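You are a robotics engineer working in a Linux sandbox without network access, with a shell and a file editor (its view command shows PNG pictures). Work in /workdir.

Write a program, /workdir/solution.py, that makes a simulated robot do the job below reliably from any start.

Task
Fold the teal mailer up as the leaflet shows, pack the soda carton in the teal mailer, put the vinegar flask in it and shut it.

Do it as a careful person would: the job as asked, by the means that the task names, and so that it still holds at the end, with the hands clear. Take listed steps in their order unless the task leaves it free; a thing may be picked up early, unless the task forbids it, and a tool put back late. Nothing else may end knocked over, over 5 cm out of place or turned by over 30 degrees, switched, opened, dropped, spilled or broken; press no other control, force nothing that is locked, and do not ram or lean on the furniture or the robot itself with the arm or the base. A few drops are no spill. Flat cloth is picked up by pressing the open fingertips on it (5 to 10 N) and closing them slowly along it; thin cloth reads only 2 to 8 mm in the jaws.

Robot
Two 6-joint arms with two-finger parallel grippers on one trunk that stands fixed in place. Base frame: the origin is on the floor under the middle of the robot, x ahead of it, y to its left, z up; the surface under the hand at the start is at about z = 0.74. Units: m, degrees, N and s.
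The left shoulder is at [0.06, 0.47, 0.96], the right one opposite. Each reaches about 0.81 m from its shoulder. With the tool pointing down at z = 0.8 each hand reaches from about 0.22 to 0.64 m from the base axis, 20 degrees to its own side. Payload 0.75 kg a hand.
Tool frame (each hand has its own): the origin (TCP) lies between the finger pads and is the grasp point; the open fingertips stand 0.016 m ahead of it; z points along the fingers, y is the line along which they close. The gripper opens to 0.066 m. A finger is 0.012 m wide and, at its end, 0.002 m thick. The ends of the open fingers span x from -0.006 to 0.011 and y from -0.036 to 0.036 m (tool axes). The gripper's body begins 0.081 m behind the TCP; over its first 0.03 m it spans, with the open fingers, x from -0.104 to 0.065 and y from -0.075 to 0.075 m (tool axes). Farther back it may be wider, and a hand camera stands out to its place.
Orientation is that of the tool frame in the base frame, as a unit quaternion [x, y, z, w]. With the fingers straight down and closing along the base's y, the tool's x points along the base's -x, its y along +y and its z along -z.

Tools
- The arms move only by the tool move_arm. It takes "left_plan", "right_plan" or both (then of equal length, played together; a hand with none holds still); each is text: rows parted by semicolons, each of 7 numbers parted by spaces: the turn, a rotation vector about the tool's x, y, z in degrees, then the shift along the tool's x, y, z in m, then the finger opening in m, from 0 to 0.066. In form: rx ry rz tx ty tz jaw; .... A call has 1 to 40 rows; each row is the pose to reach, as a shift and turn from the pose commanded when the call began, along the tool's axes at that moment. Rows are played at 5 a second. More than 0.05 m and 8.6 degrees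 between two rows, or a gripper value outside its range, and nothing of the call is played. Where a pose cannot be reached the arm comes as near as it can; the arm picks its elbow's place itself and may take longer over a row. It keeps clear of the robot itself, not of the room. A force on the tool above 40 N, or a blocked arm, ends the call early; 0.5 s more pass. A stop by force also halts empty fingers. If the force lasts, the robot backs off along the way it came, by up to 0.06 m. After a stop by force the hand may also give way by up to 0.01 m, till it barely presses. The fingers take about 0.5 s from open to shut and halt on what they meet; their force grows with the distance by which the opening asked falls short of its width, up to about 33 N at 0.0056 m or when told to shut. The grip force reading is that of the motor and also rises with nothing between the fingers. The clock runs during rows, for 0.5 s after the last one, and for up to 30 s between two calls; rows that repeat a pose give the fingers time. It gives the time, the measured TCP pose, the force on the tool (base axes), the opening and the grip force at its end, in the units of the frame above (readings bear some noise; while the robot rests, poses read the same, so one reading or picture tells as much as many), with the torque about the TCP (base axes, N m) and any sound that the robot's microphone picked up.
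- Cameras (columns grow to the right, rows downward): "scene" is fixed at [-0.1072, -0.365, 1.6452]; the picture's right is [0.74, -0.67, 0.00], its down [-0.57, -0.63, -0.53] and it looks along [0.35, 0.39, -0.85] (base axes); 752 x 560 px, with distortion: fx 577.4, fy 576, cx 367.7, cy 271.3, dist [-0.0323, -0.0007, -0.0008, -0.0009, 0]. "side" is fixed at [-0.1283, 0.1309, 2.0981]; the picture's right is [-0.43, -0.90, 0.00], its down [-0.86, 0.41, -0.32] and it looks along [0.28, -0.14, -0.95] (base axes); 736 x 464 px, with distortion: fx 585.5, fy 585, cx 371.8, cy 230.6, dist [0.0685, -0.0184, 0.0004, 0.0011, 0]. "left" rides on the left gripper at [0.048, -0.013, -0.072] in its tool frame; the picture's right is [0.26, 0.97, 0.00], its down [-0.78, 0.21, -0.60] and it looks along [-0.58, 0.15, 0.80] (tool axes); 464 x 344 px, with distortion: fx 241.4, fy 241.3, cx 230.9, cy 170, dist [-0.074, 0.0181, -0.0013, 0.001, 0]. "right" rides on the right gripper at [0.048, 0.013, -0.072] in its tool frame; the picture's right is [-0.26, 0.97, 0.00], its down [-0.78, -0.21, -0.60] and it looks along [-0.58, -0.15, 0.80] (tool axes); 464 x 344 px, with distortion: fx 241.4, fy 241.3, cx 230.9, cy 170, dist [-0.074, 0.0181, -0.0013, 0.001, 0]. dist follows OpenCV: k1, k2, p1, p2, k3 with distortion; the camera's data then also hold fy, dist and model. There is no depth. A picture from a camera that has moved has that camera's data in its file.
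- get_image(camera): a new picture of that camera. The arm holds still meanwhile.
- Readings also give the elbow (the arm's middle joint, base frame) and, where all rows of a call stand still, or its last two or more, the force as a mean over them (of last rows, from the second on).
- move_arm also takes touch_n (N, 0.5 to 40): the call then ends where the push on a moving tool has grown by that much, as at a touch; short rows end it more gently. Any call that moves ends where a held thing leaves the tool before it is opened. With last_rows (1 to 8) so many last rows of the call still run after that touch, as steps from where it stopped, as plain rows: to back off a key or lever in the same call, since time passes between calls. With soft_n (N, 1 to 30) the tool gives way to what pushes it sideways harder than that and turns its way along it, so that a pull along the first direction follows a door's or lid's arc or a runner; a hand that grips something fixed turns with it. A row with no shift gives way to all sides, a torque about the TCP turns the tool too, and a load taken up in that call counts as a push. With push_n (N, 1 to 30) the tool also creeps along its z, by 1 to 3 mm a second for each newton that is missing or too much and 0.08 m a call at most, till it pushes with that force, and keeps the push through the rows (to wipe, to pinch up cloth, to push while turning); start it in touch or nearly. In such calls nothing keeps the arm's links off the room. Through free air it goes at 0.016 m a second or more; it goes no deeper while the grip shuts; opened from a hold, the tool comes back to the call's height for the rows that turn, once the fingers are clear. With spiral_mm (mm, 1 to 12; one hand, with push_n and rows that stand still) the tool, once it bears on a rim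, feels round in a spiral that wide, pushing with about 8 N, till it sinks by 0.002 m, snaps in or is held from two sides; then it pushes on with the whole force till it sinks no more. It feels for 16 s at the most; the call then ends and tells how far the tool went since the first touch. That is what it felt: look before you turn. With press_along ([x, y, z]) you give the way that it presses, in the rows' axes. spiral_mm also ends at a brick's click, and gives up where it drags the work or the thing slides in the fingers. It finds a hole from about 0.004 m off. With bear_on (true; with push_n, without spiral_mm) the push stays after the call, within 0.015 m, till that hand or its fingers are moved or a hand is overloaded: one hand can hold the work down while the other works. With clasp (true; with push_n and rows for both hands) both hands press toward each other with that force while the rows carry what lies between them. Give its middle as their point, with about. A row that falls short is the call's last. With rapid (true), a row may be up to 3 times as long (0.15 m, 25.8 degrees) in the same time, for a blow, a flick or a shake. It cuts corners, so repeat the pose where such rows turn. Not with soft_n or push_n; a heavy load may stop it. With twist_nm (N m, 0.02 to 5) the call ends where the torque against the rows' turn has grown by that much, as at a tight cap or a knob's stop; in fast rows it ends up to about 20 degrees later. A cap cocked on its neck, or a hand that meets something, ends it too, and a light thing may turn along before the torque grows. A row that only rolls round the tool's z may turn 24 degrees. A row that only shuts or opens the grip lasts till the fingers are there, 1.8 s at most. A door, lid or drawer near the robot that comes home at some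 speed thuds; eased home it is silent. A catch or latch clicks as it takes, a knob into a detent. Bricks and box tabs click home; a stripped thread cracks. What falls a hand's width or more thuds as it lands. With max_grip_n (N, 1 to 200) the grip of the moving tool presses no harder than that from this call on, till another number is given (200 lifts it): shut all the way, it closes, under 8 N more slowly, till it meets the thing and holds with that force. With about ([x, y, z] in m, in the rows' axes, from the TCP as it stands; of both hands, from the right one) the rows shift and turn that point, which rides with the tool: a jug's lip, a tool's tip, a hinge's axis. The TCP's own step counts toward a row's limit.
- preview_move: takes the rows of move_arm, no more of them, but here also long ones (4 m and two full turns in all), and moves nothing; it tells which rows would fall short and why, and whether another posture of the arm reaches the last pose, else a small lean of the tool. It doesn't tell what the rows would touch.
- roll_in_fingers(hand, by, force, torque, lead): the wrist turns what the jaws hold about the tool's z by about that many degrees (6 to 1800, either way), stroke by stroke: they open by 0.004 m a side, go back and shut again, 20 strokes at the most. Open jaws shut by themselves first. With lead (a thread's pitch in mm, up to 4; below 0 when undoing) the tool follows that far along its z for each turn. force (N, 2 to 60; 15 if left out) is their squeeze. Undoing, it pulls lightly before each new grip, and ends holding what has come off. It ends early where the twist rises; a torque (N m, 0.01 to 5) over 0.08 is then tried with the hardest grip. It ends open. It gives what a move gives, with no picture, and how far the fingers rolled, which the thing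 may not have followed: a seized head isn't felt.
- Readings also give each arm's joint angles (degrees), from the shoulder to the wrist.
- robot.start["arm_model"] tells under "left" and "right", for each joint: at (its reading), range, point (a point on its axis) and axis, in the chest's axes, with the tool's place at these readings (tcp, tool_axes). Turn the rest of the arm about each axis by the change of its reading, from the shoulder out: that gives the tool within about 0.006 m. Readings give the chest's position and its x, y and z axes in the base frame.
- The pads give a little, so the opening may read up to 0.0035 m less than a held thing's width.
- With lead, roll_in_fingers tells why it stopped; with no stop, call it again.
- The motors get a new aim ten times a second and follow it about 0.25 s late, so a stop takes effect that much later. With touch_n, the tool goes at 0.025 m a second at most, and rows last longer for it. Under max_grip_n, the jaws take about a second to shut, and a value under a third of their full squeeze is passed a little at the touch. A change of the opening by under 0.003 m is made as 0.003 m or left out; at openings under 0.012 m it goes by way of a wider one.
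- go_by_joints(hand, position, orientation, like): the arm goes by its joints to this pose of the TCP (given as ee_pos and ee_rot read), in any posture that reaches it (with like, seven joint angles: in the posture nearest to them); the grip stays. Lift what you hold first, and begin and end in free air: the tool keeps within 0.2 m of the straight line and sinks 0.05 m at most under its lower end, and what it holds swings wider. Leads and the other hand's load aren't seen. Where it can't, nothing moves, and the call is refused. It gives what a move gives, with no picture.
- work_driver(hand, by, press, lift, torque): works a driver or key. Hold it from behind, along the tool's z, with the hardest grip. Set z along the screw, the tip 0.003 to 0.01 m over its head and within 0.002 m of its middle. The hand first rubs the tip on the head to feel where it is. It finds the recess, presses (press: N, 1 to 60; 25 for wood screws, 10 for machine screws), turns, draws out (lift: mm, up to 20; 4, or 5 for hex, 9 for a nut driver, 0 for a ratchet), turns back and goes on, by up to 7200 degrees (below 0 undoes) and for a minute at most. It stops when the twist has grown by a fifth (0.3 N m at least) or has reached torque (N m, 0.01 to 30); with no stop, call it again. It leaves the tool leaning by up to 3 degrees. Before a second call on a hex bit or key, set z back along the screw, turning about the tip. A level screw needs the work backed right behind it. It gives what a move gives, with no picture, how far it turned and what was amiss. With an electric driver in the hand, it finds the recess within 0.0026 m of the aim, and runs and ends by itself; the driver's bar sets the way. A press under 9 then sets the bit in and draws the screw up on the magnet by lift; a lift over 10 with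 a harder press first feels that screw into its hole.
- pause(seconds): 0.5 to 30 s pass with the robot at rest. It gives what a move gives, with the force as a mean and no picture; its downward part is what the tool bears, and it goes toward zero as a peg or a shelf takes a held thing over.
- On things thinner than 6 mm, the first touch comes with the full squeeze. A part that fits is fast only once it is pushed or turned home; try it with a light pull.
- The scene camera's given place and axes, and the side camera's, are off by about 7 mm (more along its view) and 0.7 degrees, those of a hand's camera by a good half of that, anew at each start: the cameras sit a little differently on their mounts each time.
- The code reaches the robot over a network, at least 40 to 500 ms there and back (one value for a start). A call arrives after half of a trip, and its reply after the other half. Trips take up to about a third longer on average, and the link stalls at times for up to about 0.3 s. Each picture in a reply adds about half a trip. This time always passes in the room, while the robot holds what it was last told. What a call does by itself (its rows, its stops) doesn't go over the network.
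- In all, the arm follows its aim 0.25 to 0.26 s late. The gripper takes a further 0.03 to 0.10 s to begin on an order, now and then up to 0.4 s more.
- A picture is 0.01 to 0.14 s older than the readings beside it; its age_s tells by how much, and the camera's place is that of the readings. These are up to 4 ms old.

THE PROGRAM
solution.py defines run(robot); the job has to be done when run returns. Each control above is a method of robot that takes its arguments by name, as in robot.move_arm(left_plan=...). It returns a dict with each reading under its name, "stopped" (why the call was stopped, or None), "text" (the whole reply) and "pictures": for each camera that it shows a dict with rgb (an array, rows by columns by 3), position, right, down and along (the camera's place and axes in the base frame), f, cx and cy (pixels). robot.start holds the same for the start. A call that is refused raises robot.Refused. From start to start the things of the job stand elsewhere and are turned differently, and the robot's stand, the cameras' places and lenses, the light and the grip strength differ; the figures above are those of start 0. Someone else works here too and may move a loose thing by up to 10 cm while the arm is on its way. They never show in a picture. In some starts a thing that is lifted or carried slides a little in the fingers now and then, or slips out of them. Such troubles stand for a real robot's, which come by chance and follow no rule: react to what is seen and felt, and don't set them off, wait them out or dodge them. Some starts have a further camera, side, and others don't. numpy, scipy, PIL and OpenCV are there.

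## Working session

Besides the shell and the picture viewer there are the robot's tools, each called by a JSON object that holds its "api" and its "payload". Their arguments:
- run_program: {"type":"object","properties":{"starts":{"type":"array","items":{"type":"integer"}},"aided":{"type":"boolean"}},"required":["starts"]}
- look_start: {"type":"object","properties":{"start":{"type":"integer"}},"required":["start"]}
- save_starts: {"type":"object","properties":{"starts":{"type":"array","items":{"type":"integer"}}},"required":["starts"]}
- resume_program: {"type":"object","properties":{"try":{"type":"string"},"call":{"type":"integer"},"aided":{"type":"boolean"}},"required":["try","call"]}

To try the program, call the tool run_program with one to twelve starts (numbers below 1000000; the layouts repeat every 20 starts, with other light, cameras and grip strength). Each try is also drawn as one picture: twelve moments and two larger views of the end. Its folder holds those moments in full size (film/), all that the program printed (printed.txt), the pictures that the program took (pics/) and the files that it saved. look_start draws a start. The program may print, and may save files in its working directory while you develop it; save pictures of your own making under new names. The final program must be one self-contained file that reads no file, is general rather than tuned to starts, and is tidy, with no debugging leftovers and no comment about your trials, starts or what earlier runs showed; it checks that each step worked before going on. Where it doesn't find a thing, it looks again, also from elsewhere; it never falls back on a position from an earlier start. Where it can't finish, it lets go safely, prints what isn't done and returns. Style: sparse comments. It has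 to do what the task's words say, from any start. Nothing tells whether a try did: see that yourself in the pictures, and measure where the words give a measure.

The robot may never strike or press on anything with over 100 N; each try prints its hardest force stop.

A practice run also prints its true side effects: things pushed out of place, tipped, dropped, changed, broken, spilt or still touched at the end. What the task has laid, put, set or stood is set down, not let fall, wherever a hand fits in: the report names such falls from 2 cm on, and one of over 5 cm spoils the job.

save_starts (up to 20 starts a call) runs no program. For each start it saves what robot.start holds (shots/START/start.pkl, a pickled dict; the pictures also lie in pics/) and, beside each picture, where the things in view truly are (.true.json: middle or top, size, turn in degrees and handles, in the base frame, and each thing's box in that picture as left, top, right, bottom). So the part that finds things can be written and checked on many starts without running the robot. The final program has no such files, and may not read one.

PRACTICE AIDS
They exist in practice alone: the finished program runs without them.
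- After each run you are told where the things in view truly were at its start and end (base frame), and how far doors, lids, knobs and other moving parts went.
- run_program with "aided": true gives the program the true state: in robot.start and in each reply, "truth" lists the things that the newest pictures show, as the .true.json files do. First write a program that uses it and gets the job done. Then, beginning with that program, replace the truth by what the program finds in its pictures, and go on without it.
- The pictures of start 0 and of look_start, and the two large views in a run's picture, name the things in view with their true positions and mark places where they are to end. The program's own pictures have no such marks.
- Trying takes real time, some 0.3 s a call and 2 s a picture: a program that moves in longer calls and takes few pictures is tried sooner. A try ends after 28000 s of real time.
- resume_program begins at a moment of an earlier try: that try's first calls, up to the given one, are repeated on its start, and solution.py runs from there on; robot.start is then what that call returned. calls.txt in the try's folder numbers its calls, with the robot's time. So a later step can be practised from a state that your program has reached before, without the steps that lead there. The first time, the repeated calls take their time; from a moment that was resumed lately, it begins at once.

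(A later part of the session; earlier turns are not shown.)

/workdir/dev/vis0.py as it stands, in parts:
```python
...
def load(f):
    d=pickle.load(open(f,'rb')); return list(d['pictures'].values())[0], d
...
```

```bash
cd /workdir; cat > dev/motion.py <<'EOF'
import math

import cv2
import numpy as np
from scipy.ndimage import map_coordinates
from scipy.optimize import least_squares
from scipy.spatial.transform import Rotation

X, Y, Z = np.eye(3)
SIDES = {'left': 1, 'right': -1}
OPEN = 0.066
TIP = np.array([0.0025, 0.0, 0.016])
LINKS = np.array([[0, 0, 0], [0, 0, 0], [0.0596, 0, 0.3], [0, 0, 0.2], [0, 0, 0.1], [0, 0, 0.1998]])
LIMITS = np.radians([[-175, 175], [-104, 70], [13, 178], [-175, 175], [-105, 126], [-175, 175]])
STIFFNESS = np.array([60.0, 265.0, 227.0, 30.0, 90.0, 10.0])
FRICTION = np.radians([0.28, 0.58, 0.40, 0.25, 0.15, 0.30])
SAG = np.radians([0.0, 0.95, 0.40, -0.15, 0.15, 0.0])


def unit(v):
    v = np.asarray(v, float)
    return v / np.linalg.norm(v)


def rotvec(v):
    return cv2.Rodrigues(np.asarray(v, float))[0]


def turn(axis, degrees):
    return rotvec(unit(axis) * math.radians(degrees))


def vector_of(R):
    return Rotation.from_matrix(R).as_rotvec()


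def frame(z, y):
    """Tool axes with the fingers along z, closing as nearly as may be along y."""
    z = unit(z)
    y = unit(y - z * np.dot(y, z))
    return np.column_stack([np.cross(y, z), y, z])


def forward(side, q):
    """TCP, tool axes, joint points and joint axes at the joint angles q."""
    R, p = np.eye(3), np.array([0.06, 0.47 * side, 0.96])
    points, axes = [], []
    for link, axis, angle in zip(LINKS, (-side * Z, Y, Y, -side * Z, Y, -side * Z), q):
        p = p + R @ link
        points.append(p)
        axes.append(R @ axis)
        R = R @ rotvec(axis * angle)
    return p, R, np.array(points), np.array(axes)


def inverse(side, p, R):
    """Joint angles for a tool pose, or None if it is too far away."""
    w = p - LINKS[5, 2] * R[:, 2] - [0.06, 0.47 * side, 0.96]
    upper, fore, crook = math.hypot(0.0596, 0.3), 0.3, math.atan2(0.0596, 0.3)
    cosine = (w @ w - upper ** 2 - fore ** 2) / (2 * upper * fore)
    if abs(cosine) > 1:
        return None
    bend, yaw = math.acos(cosine), math.atan2(w[1], w[0])
    shoulder = (math.atan2(math.hypot(w[0], w[1]), w[2]) - crook
                - math.atan2(fore * math.sin(bend), upper + fore * cosine))
    M = (rotvec(Z * yaw) @ rotvec(Y * (shoulder + bend + crook))).T @ R
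    return np.array([-side * yaw, shoulder, bend + crook, -side * math.atan2(M[1, 2], M[0, 2]),
                     math.acos(np.clip(M[2, 2], -1, 1)), -side * math.atan2(M[2, 1], -M[2, 0])])


class Failed(Exception):
    pass


class Aim:
    """Where a hand is meant to be: the point midway between its fingertips, its axes, opening and push."""

    def __init__(self, p, R, jaw=0.0, force=(0, 0, 0)):
        self.p, self.R, self.jaw, self.force = np.array(p, float), R, jaw, np.array(force, float)

    def but(self, **changes):
        return Aim(**{**vars(self), **changes})

    def shifted(self, by):
        return self.but(p=self.p + by, force=(0, 0, 0))

    def toward(self, other, part):
        mix = lambda a, b: a + (b - a) * part
        R = self.R @ rotvec(vector_of(self.R.T @ other.R) * part)
        return Aim(mix(self.p, other.p), R, mix(self.jaw, other.jaw), mix(self.force, other.force))


class Arm:
    """One arm, with its joints' zero errors, sag and friction allowed for."""

    def __init__(self, name, reading):
        self.name, self.side = name, SIDES[name]
        self.zero = np.zeros(6)
        self.bias = SAG.copy()
        self.read(reading)
        self.adopt()

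    def read(self, reading):
        self.read_p = np.array(reading[self.name + '_ee_pos'])
        self.read_R = Rotation.from_quat(reading[self.name + '_ee_rot']).as_matrix()
        self.q = np.radians(np.delete(reading[self.name + '_joint angles'], 2))
        self.width = reading[self.name + '_gripper_width']

    def adopt(self):
        self.wanted = self.q.copy()
        self.commanded = self.q - self.bias
        self.sense = np.zeros(6)
        self.aim = Aim(*self.tip(), self.width)

    def tip(self):
        p, R = forward(self.side, self.q + self.zero)[:2]
        return p + R @ TIP, R

    def joints_for(self, aim):
        q = inverse(self.side, aim.p - aim.R @ TIP, aim.R)
        return None if q is None else q - self.zero

    def rows(self, aims):
        p0, R0 = forward(self.side, self.commanded)[:2]
        rows = []
        for aim in aims:
            q = self.joints_for(aim)
            if q is None:
                raise Failed(f'the {self.name} hand cannot reach {aim.p.round(3)}')
            self.sense = np.clip(self.sense + (q - self.wanted) / math.radians(0.15), -1, 1)
            _, _, points, axes = forward(self.side, q)
            torque = np.einsum('ij,ij->i', axes, np.cross(aim.p - points, aim.force))
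            self.wanted, self.aim = q, aim
            self.commanded = q - self.bias + FRICTION * self.sense + torque / STIFFNESS
            if np.any(self.commanded < LIMITS[:, 0] + 0.01) or np.any(self.commanded > LIMITS[:, 1] - 0.01):
                raise Failed(f'the {self.name} hand cannot reach {aim.p.round(3)} {np.degrees(self.commanded).round()}')
            p, R = forward(self.side, self.commanded)[:2]
            row = [*np.degrees(vector_of(R0.T @ R)), *(R0.T @ (p - p0)), min(max(aim.jaw, 0.0), OPEN)]
            rows.append(' '.join(f'{value:.5f}' for value in row))
        return '; '.join(rows)


class Rig:
    def __init__(self, robot):
        self.robot = robot
        self.arms = {name: Arm(name, robot.start) for name in SIDES}
        self.left, self.right = self.arms['left'], self.arms['right']
        self.reply = robot.start

    def take(self, reply):
        self.reply = reply
        for arm in self.arms.values():
            arm.read(reply)

    def move(self, ways, speed=0.15, spin=35.0, **options):
        """Plays each arm's list of aims; both arms reach their n-th aims together."""
        ways = {arm: [arm.aim] + list(way) for arm, way in ways.items()}
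        legs = max(len(way) for way in ways.values())
        plans = {arm: [] for arm in ways}
        for k in range(1, legs):
            ends = {arm: (way[min(k - 1, len(way) - 1)], way[min(k, len(way) - 1)]) for arm, way in ways.items()}
            count = max(1, *(math.ceil(5 * max(np.linalg.norm(b.p - a.p) / speed,
                                               math.degrees(np.linalg.norm(vector_of(a.R.T @ b.R))) / spin,
                                               np.linalg.norm(b.force - a.force) / 15.0) - 1e-6)
                             for a, b in ends.values()))
            for arm, (a, b) in ends.items():
                plans[arm] += [a.toward(b, (i + 1) / count) for i in range(count)]
        for first in range(0, len(next(iter(plans.values()))), 40):
            rows = {arm.name + '_plan': arm.rows(plan[first:first + 40]) for arm, plan in plans.items()}
            self.take(self.robot.move_arm(**rows, **options))
            if self.reply['stopped']:
                raise Failed(f'a move was stopped: {self.reply["stopped"]}')
EOF
cat > dev/devlib.py <<'EOF'

# ---------------- dev only
import pickle, re, os, glob, traceback
np.set_printoptions(precision=1, suppress=True, linewidth=200)
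_LOG = []
def print(*a, **k):
    if not _LOG: _LOG.append(open('log.txt', 'w'))
    _LOG[0].write(' '.join(str(x) for x in a) + '\n'); _LOG[0].flush()
def short(n):
    return ''.join(w[0] for w in n.replace('teal mailer ', '').split()).upper() if n != 'teal mailer lid' else 'LID'
class Spy:
    def __init__(self, robot):
        self.robot = robot; self.n = 0; self.rig = None; self.hist = []; self.truth = {}; self.k = 0
        self.Refused = getattr(robot, 'Refused', KeyError)
        self.start = robot.start
        self.note(self.start)
    def note(self, r):
        for t in r.get('truth') or []: self.truth[t['name']] = t
    def tline(self, r):
        return '; '.join((short(t['name']) + ' %d' % t['now']) if 'now' in t else '%s %s %s' % (t.get('centre'), t.get('yaw'), t.get('tilt')) for t in r.get('truth') or [] if 'mailer' in t['name'] and 'inside' not in t['name'] and abs(t.get('now', 9)) > 0.5)
    def __getattr__(self, name):
        def call(**kw):
            r = getattr(self.robot, name)(**kw); self.n += 1; self.note(r)
            if name == 'get_image':
                self.k += 1
                if r: pickle.dump(dict(r, last={k: v for k, v in self.rig.reply.items() if k != 'pictures'}, state=self.state()), open('p%03d.pkl' % self.n, 'wb'))
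                print(self.n, 'pic', kw['camera'], self.tline(r))
            elif 'time' in r:
                for a in self.rig.arms.values():
                    a.read(r)
                    if a.name + '_plan' in kw or kw.get('hand') == a.name:
                        p, R = a.tip()
                        print(self.n, 't%.0f' % r['time'], a.name[0], 'aim', (a.aim.p - self.origin) * 1000, 'err', (p - a.aim.p) * 1000, 'F', np.array(r[a.name + '_wrist_force']).round().astype(int), 'w %.1f' % (a.width * 1000))
                for k, v in r.items():
                    if not re.match('(left|right)(_| joints)|chest|truth|pictures|text|time', k) and v is not None: print('   !!', k, ':', v)
            self.hist.append((self.n, name, {k: v for k, v in r.items() if k != 'pictures'}, pickle.dumps(self.state())))
            return r
        return call
    origin = np.zeros(3)
    def state(self):
        plain = lambda v: ('Aim', vars(v)) if isinstance(v, Aim) else v
        return dict(arms={n: {k: plain(v) for k, v in vars(a).items()} for n, a in self.rig.arms.items()}, truth=self.truth, reply={k: v for k, v in self.rig.reply.items() if k != 'pictures'})
    def restore(self, run, call):
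        H = pickle.load(open(glob.glob('/workdir/runs/%03d_*/hist.pkl' % run)[0], 'rb'))
        n, _, r, st = [h for h in H if h[0] == call][0]; st = pickle.loads(st)
        self.n = call; self.truth = st['truth']
        if 'time' not in self.start: self.start = st['reply']
        self.rig = Rig(self)
        for n, d in st['arms'].items():
            for k, v in d.items(): setattr(self.rig.arms[n], k, Aim(**v[1]) if isinstance(v, tuple) and v[0] == 'Aim' else v)
        return self.rig
ZERO9 = {'right': [-1.42, -0.06, -0.34, 3.26, 1.74, 3.0], 'left': [-0.17, -0.67, 0.28, 0.92, 0.14, -0.53]}
def run(robot):
    spy = Spy(robot)
    try:
        if RESUME: rig = spy.restore(*RESUME)
        else:
            rig = spy.rig = Rig(spy)
            for n, z in ZERO9.items(): rig.arms[n].zero = np.radians(z); rig.arms[n].adopt()
        experiment(rig, spy)
    except Exception:
        print(traceback.format_exc())
        if getattr(robot, 'fake', 0): raise
    pickle.dump(spy.hist, open('hist.pkl', 'wb'))
EOF
cat > dev/dry.py <<'EOF'
import sys, pickle, importlib.util, io, contextlib, os, gc
import numpy as np
from scipy.spatial.transform import Rotation
spec=importlib.util.spec_from_file_location('solution','/workdir/solution.py'); S=importlib.util.module_from_spec(spec); spec.loader.exec_module(S)
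rigs=[]; oi=S.Rig.__init__
def ni(self,*a): oi(self,*a); rigs.append(self)
S.Rig.__init__=ni
class Fake:
    fake=1
    def __init__(s,n): s.start=pickle.load(open(f'/workdir/shots/{n}/start.pkl','rb')); s.start.pop('arm_model'); s.t=0
    def move_arm(s,**k):
        r=dict(s.start)
        for key,v in k.items():
            if key.endswith('_plan'):
                A=np.array([[float(x) for x in row.split()] for row in ('0 0 0 0 0 0 0;'+v).split(';')]); R=Rotation.from_rotvec(A[:,:3],degrees=True)
                assert np.degrees((R[:-1].inv()*R[1:]).magnitude()).max()<8.6 and np.linalg.norm(np.diff(A[:,3:6],axis=0),axis=1).max()<0.05, 'row too long'
                n=len(A)-1
        s.t+=k.get('seconds') or n*0.2+0.9; r['time']=s.t
        for a in rigs[-1].arms.values(): r[a.name+'_joint angles']=np.insert(np.degrees(a.wanted),2,0); r[a.name+'_gripper_width']=a.aim.jaw
        return r
    pause=move_arm
    def get_image(s,**k): return {}
os.makedirs('/tmp/dry',exist_ok=True); os.chdir('/tmp/dry')
f=Fake(int(sys.argv[1]) if len(sys.argv)>1 else 9); S.run(f)
print('dry ok',f.t)
EOF
cat > dev/mk.sh <<'EOF'
cd /workdir; cat dev/motion.py dev/devlib.py dev/$1.py > solution.py; python3 dev/dry.py ${2:-9} 2>&1 | tail -${3:-4}
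EOF
cat > dev/e6.py <<'EOF'
RESUME = None
def experiment(rig, spy):
    c = spy.origin = np.array([0.342, -0.02, 0.749])
    P = lambda x, y, z: c + np.array([x, y, z]) / 1000
    L, R = rig.left, rig.right
    pic = lambda cam: spy.get_image(camera=cam)
    RL = frame([0, -0.7, -1], X)
    RR = frame([0, 1.4, -1], Y)
    A = lambda y, z, f=(0, 0, 0), x=80: Aim(P(x, y, z) + RR[:, 1] * 0.033, RR, OPEN, f)
    rig.move({L: [Aim(P(10, 10, 100), RL, OPEN), Aim(P(10, 10, 20), RL, OPEN)], R: [A(-160, 100), A(-160, 20)]})
    rig.move({L: [Aim(P(10, 10, 3), RL, OPEN), Aim(P(10, 10, 3), RL, OPEN, (0, 0, -20))], R: [A(-160, 0), A(-160, 0, (0, 0, -3))]}, speed=0.03)
    pic('right')
    rig.move({R: [A(-143, 0, (0, 0, -3))]}, speed=0.02)
    pic('right')
    rig.move({R: [A(-143, 0, (0, 5, -3))]}, speed=0.02)
    pic('right')
    rig.move({R: [A(-143, 0, (0, 5, 0))]}, speed=0.02)
    rig.move({R: [A(-143, 4, (0, 5, 0))]}, speed=0.005)
    pic('right')
    rig.move({R: [A(-141, 12, (0, 4, 0))]}, speed=0.01)
    pic('right')
    rig.move({R: [A(-125, 25)]}, speed=0.02)
    pic('right')
EOF
sh dev/mk.sh e6
```

```text
dry ok 17.400000000000002
```

{"api": "run_program", "payload": {"starts": [9], "aided": true}}

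```text
start 9: the program ran to its end; ended at 21 s after 14 calls; force stops 0; side effects: ck box is still touched; ck box right back ear is still touched; picture: runs/008_start9/film.png
truly, at the start (base frame, m): teal mailer middle [0.342, -0.02, 0.75], turned -90.0 degrees; soda carton middle [0.42, 0.328, 0.764], turned 124.0 degrees; teal mailer inside top [0.346, -0.02, 0.752], turned -90.0 degrees; vinegar flask middle [0.389, -0.374, 0.761], turned -18.0 degrees; teal mailer left wall top middle [0.342, 0.136, 0.75], turned to -0.0 degrees (shut 90.0, open 0.0); teal mailer left inner wall middle [0.342, 0.168, 0.75], turned to -0.0 degrees (shut 90.0, open 0.0); teal mailer left outer wall middle [0.342, 0.103, 0.75], turned to 0.0 degrees (shut 90.0, open 0.0); teal mailer left front ear middle [0.257, 0.095, 0.75], turned to -0.0 degrees (shut 90.0, open 0.0); teal mailer left back ear middle [0.427, 0.095, 0.75], turned to 0.0 degrees (shut 90.0, open 0.0); teal mailer right inner wall middle [0.342, -0.208, 0.75], turned to -0.0 degrees (shut 90.0, open 0.0); teal mailer right wall top middle [0.342, -0.176, 0.75], turned to -0.0 degrees (shut 90.0, open 0.0); teal mailer right back ear middle [0.427, -0.135, 0.75], turned to 0.0 degrees (shut 90.0, open 0.0); teal mailer right outer wall middle [0.342, -0.143, 0.75], turned to 0.0 degrees (shut 90.0, open 0.0); teal mailer front wall middle [0.256, -0.02, 0.75], turned to 0.0 degrees (shut 90.0, open 0.0); teal mailer back wall middle [0.428, -0.02, 0.75], turned to -0.0 degrees (shut 90.0, open 0.0); teal mailer right lid wing middle [0.513, -0.124, 0.75], turned to 0.0 degrees (shut 90.0, open 0.0)
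truly, at the end (base frame, m): teal mailer middle [0.346, -0.025, 0.75], turned -89.0 degrees; soda carton middle [0.42, 0.328, 0.764], turned 124.0 degrees; teal mailer inside top [0.35, -0.025, 0.752], turned -89.0 degrees; vinegar flask middle [0.389, -0.374, 0.761], turned -18.0 degrees; teal mailer right back ear middle [0.432, -0.138, 0.756], turned to 13.5 degrees (shut 90.0, open 0.0); cleaning kit board middle [0.42, -0.02, 0.744], turned -90.0 degrees; teal mailer back wall middle [0.432, -0.024, 0.75], turned to -0.0 degrees (shut 90.0, open 0.0); teal mailer front wall middle [0.26, -0.026, 0.75], turned to 0.0 degrees (shut 90.0, open 0.0); teal mailer right outer wall middle [0.347, -0.148, 0.75], turned to 0.0 degrees (shut 90.0, open 0.0); teal mailer right wall top middle [0.347, -0.18, 0.751], turned to -0.0 degrees (shut 90.0, open 0.0); teal mailer right lid wing middle [0.518, -0.126, 0.75], turned to 0.0 degrees (shut 90.0, open 0.0); teal mailer left outer wall middle [0.344, 0.098, 0.751], turned to 0.0 degrees (shut 90.0, open 0.0); teal mailer right inner wall middle [0.348, -0.213, 0.751], turned to -0.0 degrees (shut 90.0, open 0.0); teal mailer left back ear middle [0.429, 0.091, 0.75], turned to 0.0 degrees (shut 90.0, open 0.0); teal mailer left front ear middle [0.26, 0.089, 0.75], turned to 0.0 degrees (shut 90.0, open 0.0); teal mailer left wall top middle [0.344, 0.131, 0.751], turned to -0.0 degrees (shut 90.0, open 0.0)
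truly, parts that move: teal mailer left wall top turns from 90 (shut) to 0 (open) degrees: -0 at the start, -0 to -0 on the way, -0 at the end; teal mailer left inner wall turns from 90 (shut) to 0 (open) degrees: -0 at the start, -0 to -0 on the way, -0 at the end; teal mailer left outer wall turns from 90 (shut) to 0 (open) degrees: 0 at the start, 0 to 0 on the way, 0 at the end; teal mailer left front ear turns from 90 (shut) to 0 (open) degrees: -0 at the start, -0 to -0 on the way, 0 at the end; teal mailer left back ear turns from 90 (shut) to 0 (open) degrees: 0 at the start, 0 to 0 on the way, 0 at the end; teal mailer right inner wall turns from 90 (shut) to 0 (open) degrees: -0 at the start, -0 to -0 on the way, -0 at the end; teal mailer right wall top turns from 90 (shut) to 0 (open) degrees: -0 at the start, -0 to -0 on the way, -0 at the end; teal mailer right back ear turns from 90 (shut) to 0 (open) degrees: 0 at the start, 0 to 13.5 on the way, 13.5 at the end
```

```bash
cd /workdir; cat $(ls -d runs/* | tail -1)/log.txt; python3 dev/mont.py last 3 1 'p*'
cat > dev/stiff.py <<'EOF'
import sys,pickle,glob
sys.path.insert(0,'/workdir/dev')
from motion import *
np.set_printoptions(precision=2,suppress=True,linewidth=200)
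A=[];B=[]
for run in sys.argv[1:]:
  for n,name,r,st in pickle.load(open(glob.glob('/workdir/runs/%03d_*/hist.pkl'%int(run))[0],'rb')):
    if 'time' not in r: continue
    st=pickle.loads(st)
    for h,s in SIDES.items():
        q=np.radians(np.delete(r[h+'_joint angles'],2)); p,R,P,ax=forward(s,q)
        tau=np.einsum('ij,ij->i',ax,np.cross(p-P,r[h+'_wrist_force'])+r[h+'_moment'])
        A.append(q-st['arms'][h]['commanded']);B.append(tau)
A=np.array(A);B=np.array(B)
for j in range(6):
    k,b=np.polyfit(A[:,j],B[:,j],1); print(j,'K %.1f'%k,'sag deg %.2f'%np.degrees(-b/k),'res',np.std(B[:,j]-k*A[:,j]-b).round(2),'range',B[:,j].min().round(2),B[:,j].max().round(2))
EOF
python3 dev/stiff.py 8
```

```text
1 t4 l aim [10. 10. 20.] err [ 2.1  2.2 -0.7] F [ 2 -1  3] w 66.0
1 t4 r aim [  80.  -140.8   46.9] err [ 1.1 -1.9 -0.6] F [-6 -2  4] w 66.0
2 t7 l aim [10. 10.  3.] err [ 4.4 -1.1  5.5] F [-4  6 28] w 66.0
2 t7 r aim [  80.  -140.8   26.9] err [ 5.4 -0.5  3.4] F [-6 -3 13] w 65.0
3 pic right [0.345, -0.025, 0.75] -90.0 0
4 t10 r aim [  80.  -123.8   26.9] err [10.  -7.6  2.6] F [-4 -6 11] w 65.1
5 pic right [0.345, -0.025, 0.75] -90.0 0
6 t12 r aim [  80.  -123.8   26.9] err [ 9.2 -4.7  2.5] F [ -5 -11  12] w 65.7
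7 pic right [0.345, -0.025, 0.75] -90.0 0
8 t13 r aim [  80.  -123.8   26.9] err [10.5 -4.7  2.6] F [  1 -11   7] w 66.0
9 t15 r aim [  80.  -123.8   30.9] err [ 6.5 -4.1 -0.9] F [ 7 -6 -5] w 66.0
10 pic right [0.345, -0.025, 0.75] -90.0 0
11 t17 r aim [  80.  -121.8   38.9] err [ 5.7 -6.  -4.1] F [ 6 -4 -8] w 66.0
12 pic right [0.345, -0.025, 0.75] -90.0 0; RBE 4
13 t20 r aim [  80.  -105.8   51.9] err [  8.4 -18.6  -9.2] F [ -1 -11  -3] w 66.0
14 pic right [0.346, -0.025, 0.75] -89.0 0; RBE 13
0 K 74.8 sag deg 0.05 res 0.69 range -4.45 1.1
1 K 244.6 sag deg 1.00 res 1.18 range -15.98 2.79
2 K 231.5 sag deg 0.40 res 0.71 range -7.99 2.9
3 K 57.4 sag deg -0.30 res 0.41 range -1.37 1.58
4 K 183.5 sag deg -0.15 res 0.64 range -2.27 1.93
5 K 12.3 sag deg -0.28 res 0.08 range -0.05 0.35
```

View /tmp/a.png

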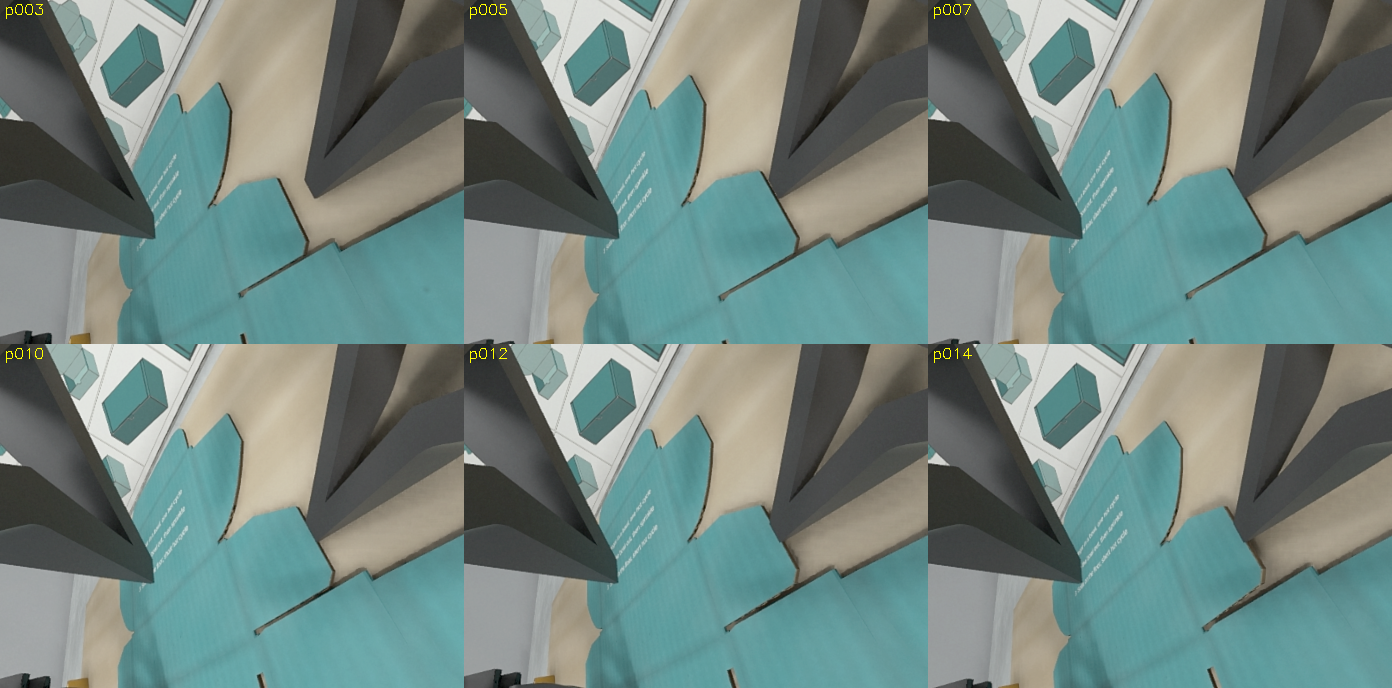

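```bash
cd /workdir; cat > dev/e7.py <<'EOF'
RESUME = (8, 11)
def experiment(rig, spy):
    c = spy.origin = np.array([0.345, -0.025, 0.749])
    P = lambda x, y, z: c + np.array([x, y, z]) / 1000
    L, R = rig.left, rig.right
    pic = lambda cam: spy.get_image(camera=cam)
    def A(y, z, f=(0, 0, 0), x=75, tilt=54, jaw=OPEN):
        RR = frame(turn(X, tilt) @ -Z, Y)
        return Aim(P(x, y, z) + RR[:, 1] * jaw / 2, RR, jaw, f)
    def arc(a, r=53, y0=-90, f=4, **k):
        u = np.array([0, -math.cos(math.radians(a)), math.sin(math.radians(a))])
        return A(y0 + r * u[1], 3 + r * u[2], -f * u, **k)
    rig.move({R: [arc(a) for a in (20, 30, 45, 60)]}, speed=0.02)
    pic('right')
    rig.move({R: [arc(60, 62, f=0)]}, speed=0.02)
    pic('right')
    rig.move({R: [arc(40, 75, f=0), arc(30, 75, f=0, tilt=35, jaw=0)]}, speed=0.05)
    pic('left')
    k = dict(tilt=35, jaw=0, f=0)
    rig.move({R: [arc(5, 60, **k), arc(10, 35, **k), arc(50, 35, **k), arc(80, 35, **k)]}, speed=0.03)
    pic('left')
    rig.move({R: [arc(30, 40, **k)]}, speed=0.03)
    pic('left')
    rig.move({R: [arc(80, 35, **k), arc(115, 35, **k)]}, speed=0.03)
    pic('left')
    rig.move({R: [arc(80, 40, **k), arc(40, 40, **k)]}, speed=0.03)
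    pic('left')
    rig.move({R: [arc(80, 35, **k), arc(115, 35, **k), arc(150, 35, **k)]}, speed=0.03)
    pic('left')
    rig.move({R: [arc(110, 45, **k), arc(50, 45, **k)]}, speed=0.03)
    pic('left')
    rig.take(spy.pause(seconds=20))
    pic('left')
EOF
sh dev/mk.sh e7
```

```text
dry ok 47.099999999999994
```

{"api": "resume_program", "payload": {"try": "008_start9", "call": 11, "aided": true}}

```text
start 9: the program ran to its end; ended at 71 s after 20 calls; force stops 0; side effects: ck box is still touched; picture: runs/009_start9/film.png
truly, at the start (base frame, m): teal mailer middle [0.342, -0.02, 0.75], turned -90.0 degrees; soda carton middle [0.42, 0.328, 0.764], turned 124.0 degrees; teal mailer inside top [0.346, -0.02, 0.752], turned -90.0 degrees; vinegar flask middle [0.389, -0.374, 0.761], turned -18.0 degrees; teal mailer left wall top middle [0.342, 0.136, 0.75], turned to -0.0 degrees (shut 90.0, open 0.0); teal mailer left inner wall middle [0.342, 0.168, 0.75], turned to -0.0 degrees (shut 90.0, open 0.0); teal mailer left outer wall middle [0.342, 0.103, 0.75], turned to 0.0 degrees (shut 90.0, open 0.0); teal mailer left front ear middle [0.257, 0.095, 0.75], turned to -0.0 degrees (shut 90.0, open 0.0); teal mailer left back ear middle [0.427, 0.095, 0.75], turned to 0.0 degrees (shut 90.0, open 0.0); teal mailer right inner wall middle [0.342, -0.208, 0.75], turned to -0.0 degrees (shut 90.0, open 0.0); teal mailer right wall top middle [0.342, -0.176, 0.75], turned to -0.0 degrees (shut 90.0, open 0.0); teal mailer right back ear middle [0.427, -0.135, 0.75], turned to 0.0 degrees (shut 90.0, open 0.0); teal mailer right outer wall middle [0.342, -0.143, 0.75], turned to 0.0 degrees (shut 90.0, open 0.0); teal mailer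 front wall middle [0.256, -0.02, 0.75], turned to 0.0 degrees (shut 90.0, open 0.0); teal mailer back wall middle [0.428, -0.02, 0.75], turned to -0.0 degrees (shut 90.0, open 0.0); teal mailer right lid wing middle [0.513, -0.124, 0.75], turned to 0.0 degrees (shut 90.0, open 0.0)
truly, at the end (base frame, m): teal mailer middle [0.345, -0.026, 0.75], turned -90.0 degrees; soda carton middle [0.42, 0.328, 0.764], turned 124.0 degrees; teal mailer inside top [0.349, -0.026, 0.752], turned -90.0 degrees; vinegar flask middle [0.389, -0.374, 0.761], turned -18.0 degrees; teal mailer right back ear middle [0.43, -0.14, 0.751], turned to 0.1 degrees (shut 90.0, open 0.0); cleaning kit board middle [0.42, -0.02, 0.744], turned -90.0 degrees; teal mailer back wall middle [0.431, -0.026, 0.75], turned to 0.0 degrees (shut 90.0, open 0.0); teal mailer right outer wall middle [0.345, -0.149, 0.75], turned to 0.0 degrees (shut 90.0, open 0.0); teal mailer right wall top middle [0.345, -0.181, 0.75], turned to -0.0 degrees (shut 90.0, open 0.0); teal mailer front wall middle [0.259, -0.026, 0.75], turned to 0.0 degrees (shut 90.0, open 0.0); teal mailer left outer wall middle [0.345, 0.097, 0.75], turned to 0.0 degrees (shut 90.0, open 0.0); teal mailer right lid wing middle [0.516, -0.129, 0.75], turned to 0.0 degrees (shut 90.0, open 0.0); teal mailer right inner wall middle [0.345, -0.214, 0.75], turned to -0.0 degrees (shut 90.0, open 0.0); teal mailer left back ear middle [0.429, 0.089, 0.75], turned to 0.0 degrees (shut 90.0, open 0.0); teal mailer left front ear middle [0.26, 0.089, 0.75], turned to 0.0 degrees (shut 90.0, open 0.0); teal mailer left wall top middle [0.345, 0.13, 0.75], turned to -0.0 degrees (shut 90.0, open 0.0)
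truly, parts that move: teal mailer left wall top turns from 90 (shut) to 0 (open) degrees: -0 at the start, -0 to -0 on the way, -0 at the end; teal mailer left inner wall turns from 90 (shut) to 0 (open) degrees: -0 at the start, -0 to -0 on the way, -0 at the end; teal mailer left outer wall turns from 90 (shut) to 0 (open) degrees: 0 at the start, 0 to 0 on the way, 0 at the end; teal mailer left front ear turns from 90 (shut) to 0 (open) degrees: -0 at the start, -0 to -0 on the way, 0 at the end; teal mailer left back ear turns from 90 (shut) to 0 (open) degrees: 0 at the start, 0 to 0 on the way, 0 at the end; teal mailer right inner wall turns from 90 (shut) to 0 (open) degrees: -0 at the start, -0 to -0 on the way, -0 at the end; teal mailer right wall top turns from 90 (shut) to 0 (open) degrees: -0 at the start, -0 to -0 on the way, -0 at the end; teal mailer right back ear turns from 90 (shut) to 0 (open) degrees: 0 at the start, 0 to 4.1 on the way, 0.1 at the end
```

```bash
cd /workdir; ls -d runs/* | tail -1; cat $(ls -d runs/* | tail -1)/log.txt; head -3 $(ls -d runs/* | tail -1)/calls.txt; python3 dev/mont.py last 5 0.7 'p*'
```

```text
runs/009_start9
12 t21 r aim [ 75.  -97.1  75.6] err [-5.1  0.9 -7.9] F [ 0 -2 -6] w 66.0
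13 pic right [0.345, -0.025, 0.75] -90.0 0
14 t23 r aim [  75.  -101.6   83.4] err [ 0.4 -2.8 -2.9] F [ 7  4 -7] w 66.0
15 pic right [0.345, -0.025, 0.75] -90.0 0
16 t26 r aim [  75.  -155.    40.5] err [ 0.8 -0.2 -0.8] F [-4 -3 -1] w 0.0
17 pic left [0.345, -0.025, 0.75] -90.0 0
18 t32 r aim [ 75.  -96.1  37.5] err [ 0.5 -1.1 -2.3] F [-2 -2 -4] w 0.0
19 pic left [0.345, -0.025, 0.75] -90.0 0
20 t34 r aim [  75.  -124.6   23. ] err [ 1.4 -1.7 -0.7] F [2 3 1] w 0.0
21 pic left [0.345, -0.025, 0.75] -90.0 0
22 t38 r aim [ 75.  -75.2  34.7] err [ 0.5 -2.2 -1.6] F [-6 -6  3] w 0.0
23 pic left [0.345, -0.025, 0.75] -90.0 0
24 t41 r aim [  75.  -120.6   28.7] err [ 1.7 -1.  -1.3] F [1 1 3] w 0.0
25 pic left [0.345, -0.025, 0.75] -90.0 0
26 t45 r aim [ 75.  -59.7  20.5] err [-0.2 -0.9 -1.2] F [-5 -5  3] w 0.0
27 pic left [0.345, -0.025, 0.75] -90.0 0
28 t49 r aim [  75.  -118.9   37.5] err [ 0.6 -1.5 -3.6] F [ 7  6 -5] w 0.0
29 pic left [0.345, -0.025, 0.75] -90.0 0
31 pic left [0.345, -0.026, 0.75] -90.0 0
1 4.2 s move_arm
2 7.3 s move_arm
3 7.6 s get_image
```

View /tmp/a.png

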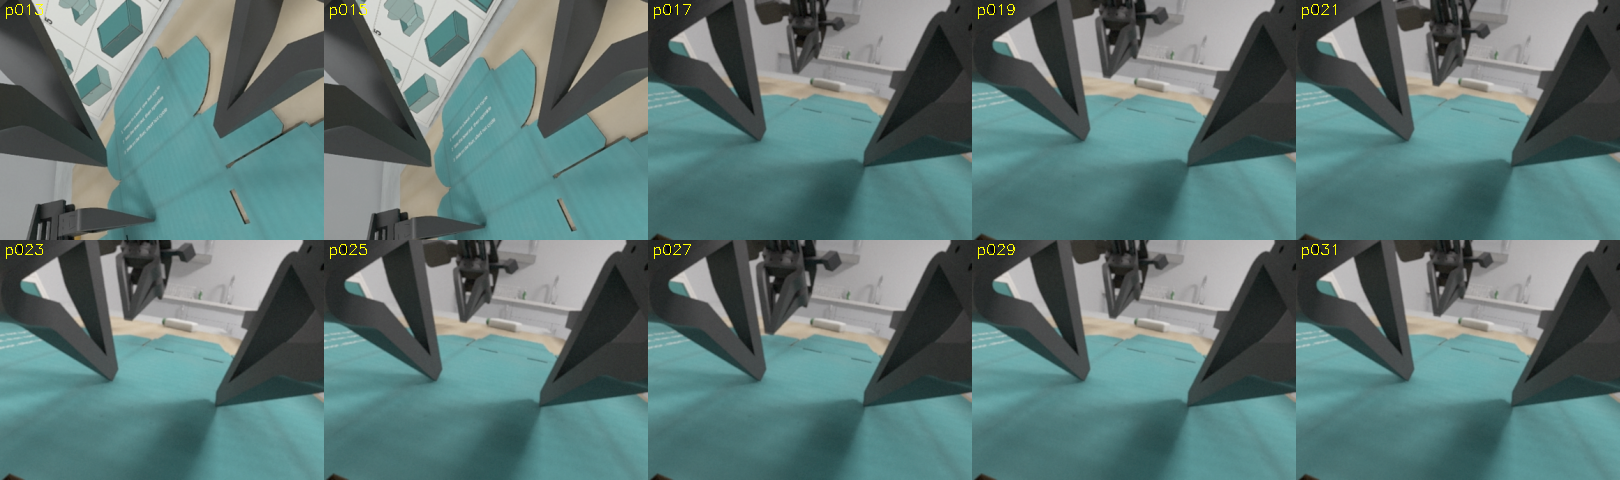

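```bash
cd /workdir; sed -i 's/RESUME = (8, 11)/RESUME = (8, 13)/; s/arc(a) for a in (20, 30, 45, 60)/arc(a, 48, f=6) for a in (30, 40, 50)/; s/arc(60, 62, f=0)/arc(50, 62, f=0)/' dev/e7.py; sh dev/mk.sh e7
```

```text
dry ok 46.1
```

{"api": "resume_program", "payload": {"try": "008_start9", "call": 13, "aided": true}}

```text
start 9: the program ran to its end; ended at 73 s after 20 calls; force stops 0; side effects: ck box is still touched; picture: runs/010_start9/film.png
truly, at the start (base frame, m): teal mailer middle [0.342, -0.02, 0.75], turned -90.0 degrees; soda carton middle [0.42, 0.328, 0.764], turned 124.0 degrees; teal mailer inside top [0.346, -0.02, 0.752], turned -90.0 degrees; vinegar flask middle [0.389, -0.374, 0.761], turned -18.0 degrees; teal mailer left wall top middle [0.342, 0.136, 0.75], turned to -0.0 degrees (shut 90.0, open 0.0); teal mailer left inner wall middle [0.342, 0.168, 0.75], turned to -0.0 degrees (shut 90.0, open 0.0); teal mailer left outer wall middle [0.342, 0.103, 0.75], turned to 0.0 degrees (shut 90.0, open 0.0); teal mailer left front ear middle [0.257, 0.095, 0.75], turned to -0.0 degrees (shut 90.0, open 0.0); teal mailer left back ear middle [0.427, 0.095, 0.75], turned to 0.0 degrees (shut 90.0, open 0.0); teal mailer right inner wall middle [0.342, -0.208, 0.75], turned to -0.0 degrees (shut 90.0, open 0.0); teal mailer right wall top middle [0.342, -0.176, 0.75], turned to -0.0 degrees (shut 90.0, open 0.0); teal mailer right back ear middle [0.427, -0.135, 0.75], turned to 0.0 degrees (shut 90.0, open 0.0); teal mailer right outer wall middle [0.342, -0.143, 0.75], turned to 0.0 degrees (shut 90.0, open 0.0); teal mailer front wall middle [0.256, -0.02, 0.75], turned to 0.0 degrees (shut 90.0, open 0.0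); teal mailer back wall middle [0.428, -0.02, 0.75], turned to -0.0 degrees (shut 90.0, open 0.0); teal mailer right lid wing middle [0.513, -0.124, 0.75], turned to 0.0 degrees (shut 90.0, open 0.0)
truly, at the end (base frame, m): teal mailer middle [0.346, -0.025, 0.75], turned -89.0 degrees; soda carton middle [0.42, 0.328, 0.764], turned 124.0 degrees; teal mailer inside top [0.35, -0.025, 0.752], turned -89.0 degrees; vinegar flask middle [0.389, -0.374, 0.761], turned -18.0 degrees; teal mailer right back ear middle [0.432, -0.139, 0.752], turned to 2.6 degrees (shut 90.0, open 0.0); cleaning kit board middle [0.42, -0.02, 0.744], turned -90.0 degrees; teal mailer back wall middle [0.432, -0.024, 0.75], turned to 0.0 degrees (shut 90.0, open 0.0); teal mailer right outer wall middle [0.347, -0.148, 0.75], turned to 0.0 degrees (shut 90.0, open 0.0); teal mailer right wall top middle [0.348, -0.181, 0.75], turned to -0.0 degrees (shut 90.0, open 0.0); teal mailer front wall middle [0.26, -0.026, 0.75], turned to 0.0 degrees (shut 90.0, open 0.0); teal mailer left outer wall middle [0.345, 0.098, 0.751], turned to 0.0 degrees (shut 90.0, open 0.0); teal mailer right inner wall middle [0.348, -0.213, 0.75], turned to -0.0 degrees (shut 90.0, open 0.0); teal mailer right lid wing middle [0.518, -0.127, 0.75], turned to 0.0 degrees (shut 90.0, open 0.0); teal mailer left back ear middle [0.429, 0.091, 0.75], turned to 0.0 degrees (shut 90.0, open 0.0); teal mailer left front ear middle [0.26, 0.089, 0.75], turned to 0.0 degrees (shut 90.0, open 0.0); teal mailer left wall top middle [0.344, 0.131, 0.751], turned to -0.0 degrees (shut 90.0, open 0.0)
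truly, parts that move: teal mailer left wall top turns from 90 (shut) to 0 (open) degrees: -0 at the start, -0 to -0 on the way, -0 at the end; teal mailer left inner wall turns from 90 (shut) to 0 (open) degrees: -0 at the start, -0 to -0 on the way, -0 at the end; teal mailer left outer wall turns from 90 (shut) to 0 (open) degrees: 0 at the start, 0 to 0 on the way, 0 at the end; teal mailer left front ear turns from 90 (shut) to 0 (open) degrees: -0 at the start, -0 to -0 on the way, 0 at the end; teal mailer left back ear turns from 90 (shut) to 0 (open) degrees: 0 at the start, 0 to 0 on the way, 0 at the end; teal mailer right inner wall turns from 90 (shut) to 0 (open) degrees: -0 at the start, -0 to -0 on the way, -0 at the end; teal mailer right wall top turns from 90 (shut) to 0 (open) degrees: -0 at the start, -0 to -0 on the way, -0 at the end; teal mailer right back ear turns from 90 (shut) to 0 (open) degrees: 0 at the start, 0 to 13.1 on the way, 2.6 at the end
```

```bash
cd /workdir; cat $(ls -d runs/* | tail -1)/log.txt; python3 dev/mont.py last 5 0.7 'p*'
```

```text
14 t23 r aim [  75.  -101.5   66.5] err [-9.6  4.7 -8.2] F [ 0 -1 -7] w 66.0
15 pic right [0.346, -0.025, 0.75] -89.0 0; RBE 2
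16 t25 r aim [  75.  -110.5   77.2] err [-0.6 -1.7 -4.2] F [ 7  4 -7] w 66.0
17 pic right [0.346, -0.025, 0.75] -89.0 0; RBE 2
18 t28 r aim [  75.  -155.    40.5] err [ 2.7 -1.   0.3] F [-4 -3  0] w 0.0
19 pic left [0.346, -0.025, 0.75] -89.0 0; RBE 2
20 t33 r aim [ 75.  -96.1  37.5] err [-2.1 -1.4 -3.5] F [-2 -2 -5] w 0.0
21 pic left [0.346, -0.025, 0.75] -89.0 0; RBE 2
22 t36 r aim [  75.  -124.6   23. ] err [ 1.1 -0.8 -0. ] F [1 2 3] w 0.0
23 pic left [0.346, -0.025, 0.75] -89.0 0; RBE 2
24 t39 r aim [ 75.  -75.2  34.7] err [-0.1 -0.5 -1.3] F [-6 -5  2] w 0.0
25 pic left [0.346, -0.025, 0.75] -89.0 0; RBE 2
26 t43 r aim [  75.  -120.6   28.7] err [ 0.7 -1.9 -2.5] F [0 1 2] w 0.0
27 pic left [0.346, -0.025, 0.75] -89.0 0; RBE 2
28 t47 r aim [ 75.  -59.7  20.5] err [ 0.6 -1.  -2.1] F [-6 -5  4] w 0.0
29 pic left [0.346, -0.025, 0.75] -89.0 0; RBE 2
30 t51 r aim [  75.  -118.9   37.5] err [ 0.2 -0.7 -3. ] F [ 7  5 -6] w 0.0
31 pic left [0.346, -0.025, 0.75] -89.0 0; RBE 2
33 pic left [0.346, -0.025, 0.75] -89.0 0; RBE 2
```

View /tmp/a.png

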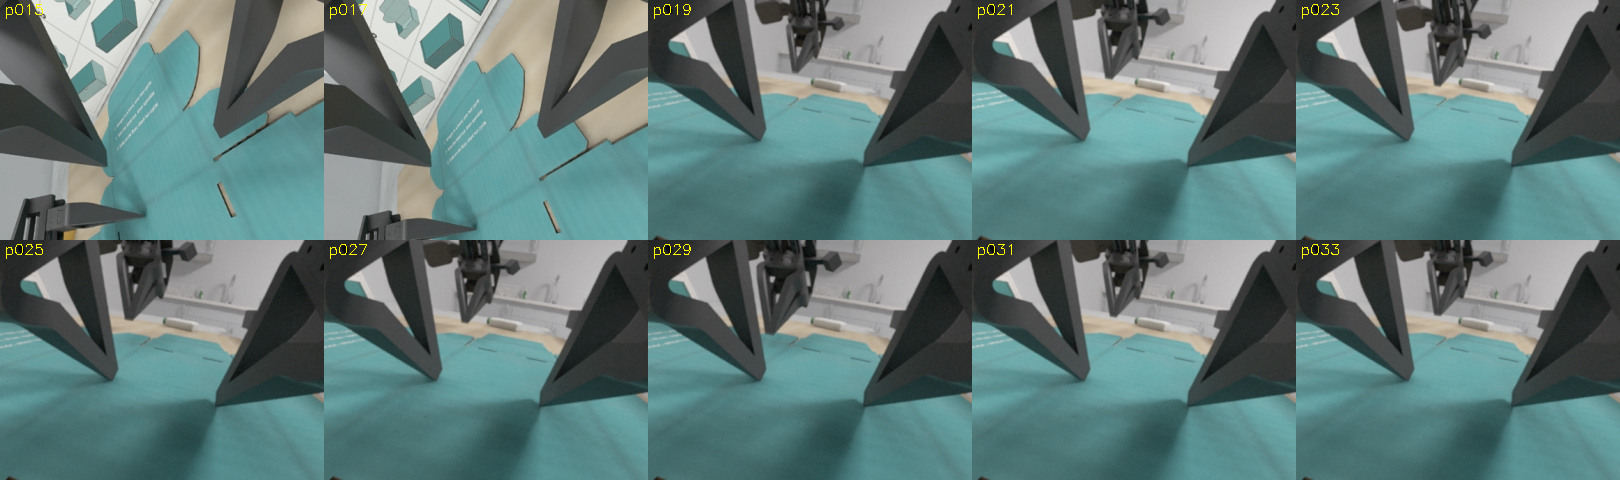

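```bash
cd /workdir; python3 - <<'EOF'
import pickle
for n,name,r,st in pickle.load(open('runs/008_start9/hist.pkl','rb'))[-6:]:
    print(n,name,len(r.get('truth') or []),[t['now'] for t in r.get('truth') or [] if 'right back ear' in t['name']])
EOF
```

```text
9 move_arm 16 [0.0]
10 get_image 16 [0.0]
11 move_arm 16 [4.1]
12 get_image 16 [4.3]
13 move_arm 16 [13.1]
14 get_image 16 [13.4]
```

```bash
cd /workdir; python3 - <<'EOF'
s=open('dev/devlib.py').read()
s=s.replace("""'w %.1f' % (a.width * 1000))""","""'w %.1f' % (a.width * 1000), '|', self.tline(r))""")
open('dev/devlib.py','w').write(s)
EOF
cat > dev/e7.py <<'EOF'
RESUME = (8, 13)
def experiment(rig, spy):
    c = spy.origin = np.array([0.345, -0.025, 0.749])
    P = lambda x, y, z: c + np.array([x, y, z]) / 1000
    L, R = rig.left, rig.right
    pic = lambda cam: spy.get_image(camera=cam)
    def A(y, z, f=(0, 0, 0), x=80, tilt=54, jaw=OPEN):
        RR = frame(turn(X, tilt) @ -Z, Y)
        return Aim(P(x, y, z) + RR[:, 1] * jaw / 2, RR, jaw, f)
    def arc(a, r=53, y0=-90, f=4, **k):
        u = np.array([0, -math.cos(math.radians(a)), math.sin(math.radians(a))])
        return A(y0 + r * u[1], 3 + r * u[2], -f * u, **k)
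    ang = lambda: spy.truth['teal mailer right back ear']['now']
    for y, z in [(-117, 27), (-113, 29), (-109, 31), (-105, 32), (-101, 33), (-97, 34), (-93, 35)]:
        rig.move({R: [A(y, z)]}, speed=0.02)
    pic('right')
    if ang() < 10: return
    rig.move({R: [arc(40, 75, f=0), arc(30, 75, f=0, tilt=35, jaw=0)]}, speed=0.05)
    k = dict(tilt=35, jaw=0, f=0)
    rig.move({R: [arc(5, 60, **k), arc(10, 35, **k), arc(50, 35, **k), arc(80, 35, **k)]}, speed=0.03)
    rig.move({R: [arc(20, 40, **k)]}, speed=0.03)
    rig.move({R: [arc(80, 35, **k), arc(115, 35, **k)]}, speed=0.03)
    rig.move({R: [arc(80, 40, **k), arc(30, 40, **k)]}, speed=0.03)
    rig.move({R: [arc(80, 35, **k), arc(115, 35, **k), arc(150, 35, **k)]}, speed=0.03)
    pic('left')
    rig.move({R: [arc(110, 45, **k), arc(40, 45, **k)]}, speed=0.03)
    rig.take(spy.pause(seconds=20))
    pic('left')
EOF
sh dev/mk.sh e7
```

```text
dry ok 52.6
```

{"api": "resume_program", "payload": {"try": "008_start9", "call": 13, "aided": true}}

```text
start 9: the program ran to its end; ended at 75 s after 18 calls; force stops 0; side effects: ck box is still touched; picture: runs/011_start9/film.png
truly, at the start (base frame, m): teal mailer middle [0.342, -0.02, 0.75], turned -90.0 degrees; soda carton middle [0.42, 0.328, 0.764], turned 124.0 degrees; teal mailer inside top [0.346, -0.02, 0.752], turned -90.0 degrees; vinegar flask middle [0.389, -0.374, 0.761], turned -18.0 degrees; teal mailer left wall top middle [0.342, 0.136, 0.75], turned to -0.0 degrees (shut 90.0, open 0.0); teal mailer left inner wall middle [0.342, 0.168, 0.75], turned to -0.0 degrees (shut 90.0, open 0.0); teal mailer left outer wall middle [0.342, 0.103, 0.75], turned to 0.0 degrees (shut 90.0, open 0.0); teal mailer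 left front ear middle [0.257, 0.095, 0.75], turned to -0.0 degrees (shut 90.0, open 0.0); teal mailer left back ear middle [0.427, 0.095, 0.75], turned to 0.0 degrees (shut 90.0, open 0.0); teal mailer right inner wall middle [0.342, -0.208, 0.75], turned to -0.0 degrees (shut 90.0, open 0.0); teal mailer right wall top middle [0.342, -0.176, 0.75], turned to -0.0 degrees (shut 90.0, open 0.0); teal mailer right back ear middle [0.427, -0.135, 0.75], turned to 0.0 degrees (shut 90.0, open 0.0); teal mailer right outer wall middle [0.342, -0.143, 0.75], turned to 0.0 degrees (shut 90.0, open 0.0); teal mailer front wall middle [0.256, -0.02, 0.75], turned to 0.0 degrees (shut 90.0, open 0.0); teal mailer back wall middle [0.428, -0.02, 0.75], turned to -0.0 degrees (shut 90.0, open 0.0); teal mailer right lid wing middle [0.513, -0.124, 0.75], turned to 0.0 degrees (shut 90.0, open 0.0)
truly, at the end (base frame, m): teal mailer middle [0.353, -0.02, 0.75], turned -84.0 degrees; soda carton middle [0.42, 0.328, 0.764], turned 124.0 degrees; teal mailer inside top [0.357, -0.02, 0.752], turned -84.0 degrees; vinegar flask middle [0.389, -0.374, 0.761], turned -18.0 degrees; teal mailer right back ear middle [0.446, -0.109, 0.774], turned to 73.4 degrees (shut 90.0, open 0.0); cleaning kit board middle [0.42, -0.02, 0.744], turned -90.0 degrees; teal mailer right wall top middle [0.368, -0.175, 0.75], turned to -0.0 degrees (shut 90.0, open 0.0); teal mailer right outer wall middle [0.365, -0.143, 0.75], turned to 0.0 degrees (shut 90.0, open 0.0); teal mailer back wall middle [0.438, -0.012, 0.75], turned to 0.0 degrees (shut 90.0, open 0.0); teal mailer right inner wall middle [0.371, -0.208, 0.75], turned to -0.0 degrees (shut 90.0, open 0.0); teal mailer front wall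 middle [0.267, -0.029, 0.75], turned to 0.0 degrees (shut 90.0, open 0.0); teal mailer left outer wall middle [0.34, 0.102, 0.751], turned to 0.1 degrees (shut 90.0, open 0.0); teal mailer left back ear middle [0.426, 0.102, 0.75], turned to 0.0 degrees (shut 90.0, open 0.0); teal mailer right lid wing middle [0.533, -0.107, 0.751], turned to 0.0 degrees (shut 90.0, open 0.0); teal mailer left front ear middle [0.257, 0.086, 0.751], turned to 0.0 degrees (shut 90.0, open 0.0); teal mailer left wall top middle [0.337, 0.135, 0.751], turned to -0.0 degrees (shut 90.0, open 0.0)
truly, parts that move: teal mailer left wall top turns from 90 (shut) to 0 (open) degrees: -0 at the start, -0 to -0 on the way, -0 at the end; teal mailer left inner wall turns from 90 (shut) to 0 (open) degrees: -0 at the start, -0 to -0 on the way, -0 at the end; teal mailer left outer wall turns from 90 (shut) to 0 (open) degrees: 0 at the start, 0 to 0.1 on the way, 0.1 at the end; teal mailer left front ear turns from 90 (shut) to 0 (open) degrees: -0 at the start, -0 to -0 on the way, 0 at the end; teal mailer left back ear turns from 90 (shut) to 0 (open) degrees: 0 at the start, 0 to 0 on the way, 0 at the end; teal mailer right inner wall turns from 90 (shut) to 0 (open) degrees: -0 at the start, -0 to -0 on the way, -0 at the end; teal mailer right wall top turns from 90 (shut) to 0 (open) degrees: -0 at the start, -0 to -0 on the way, -0 at the end; teal mailer right back ear turns from 90 (shut) to 0 (open) degrees: 0 at the start, 0 to 139.6 on the way, 73.4 at the end
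```

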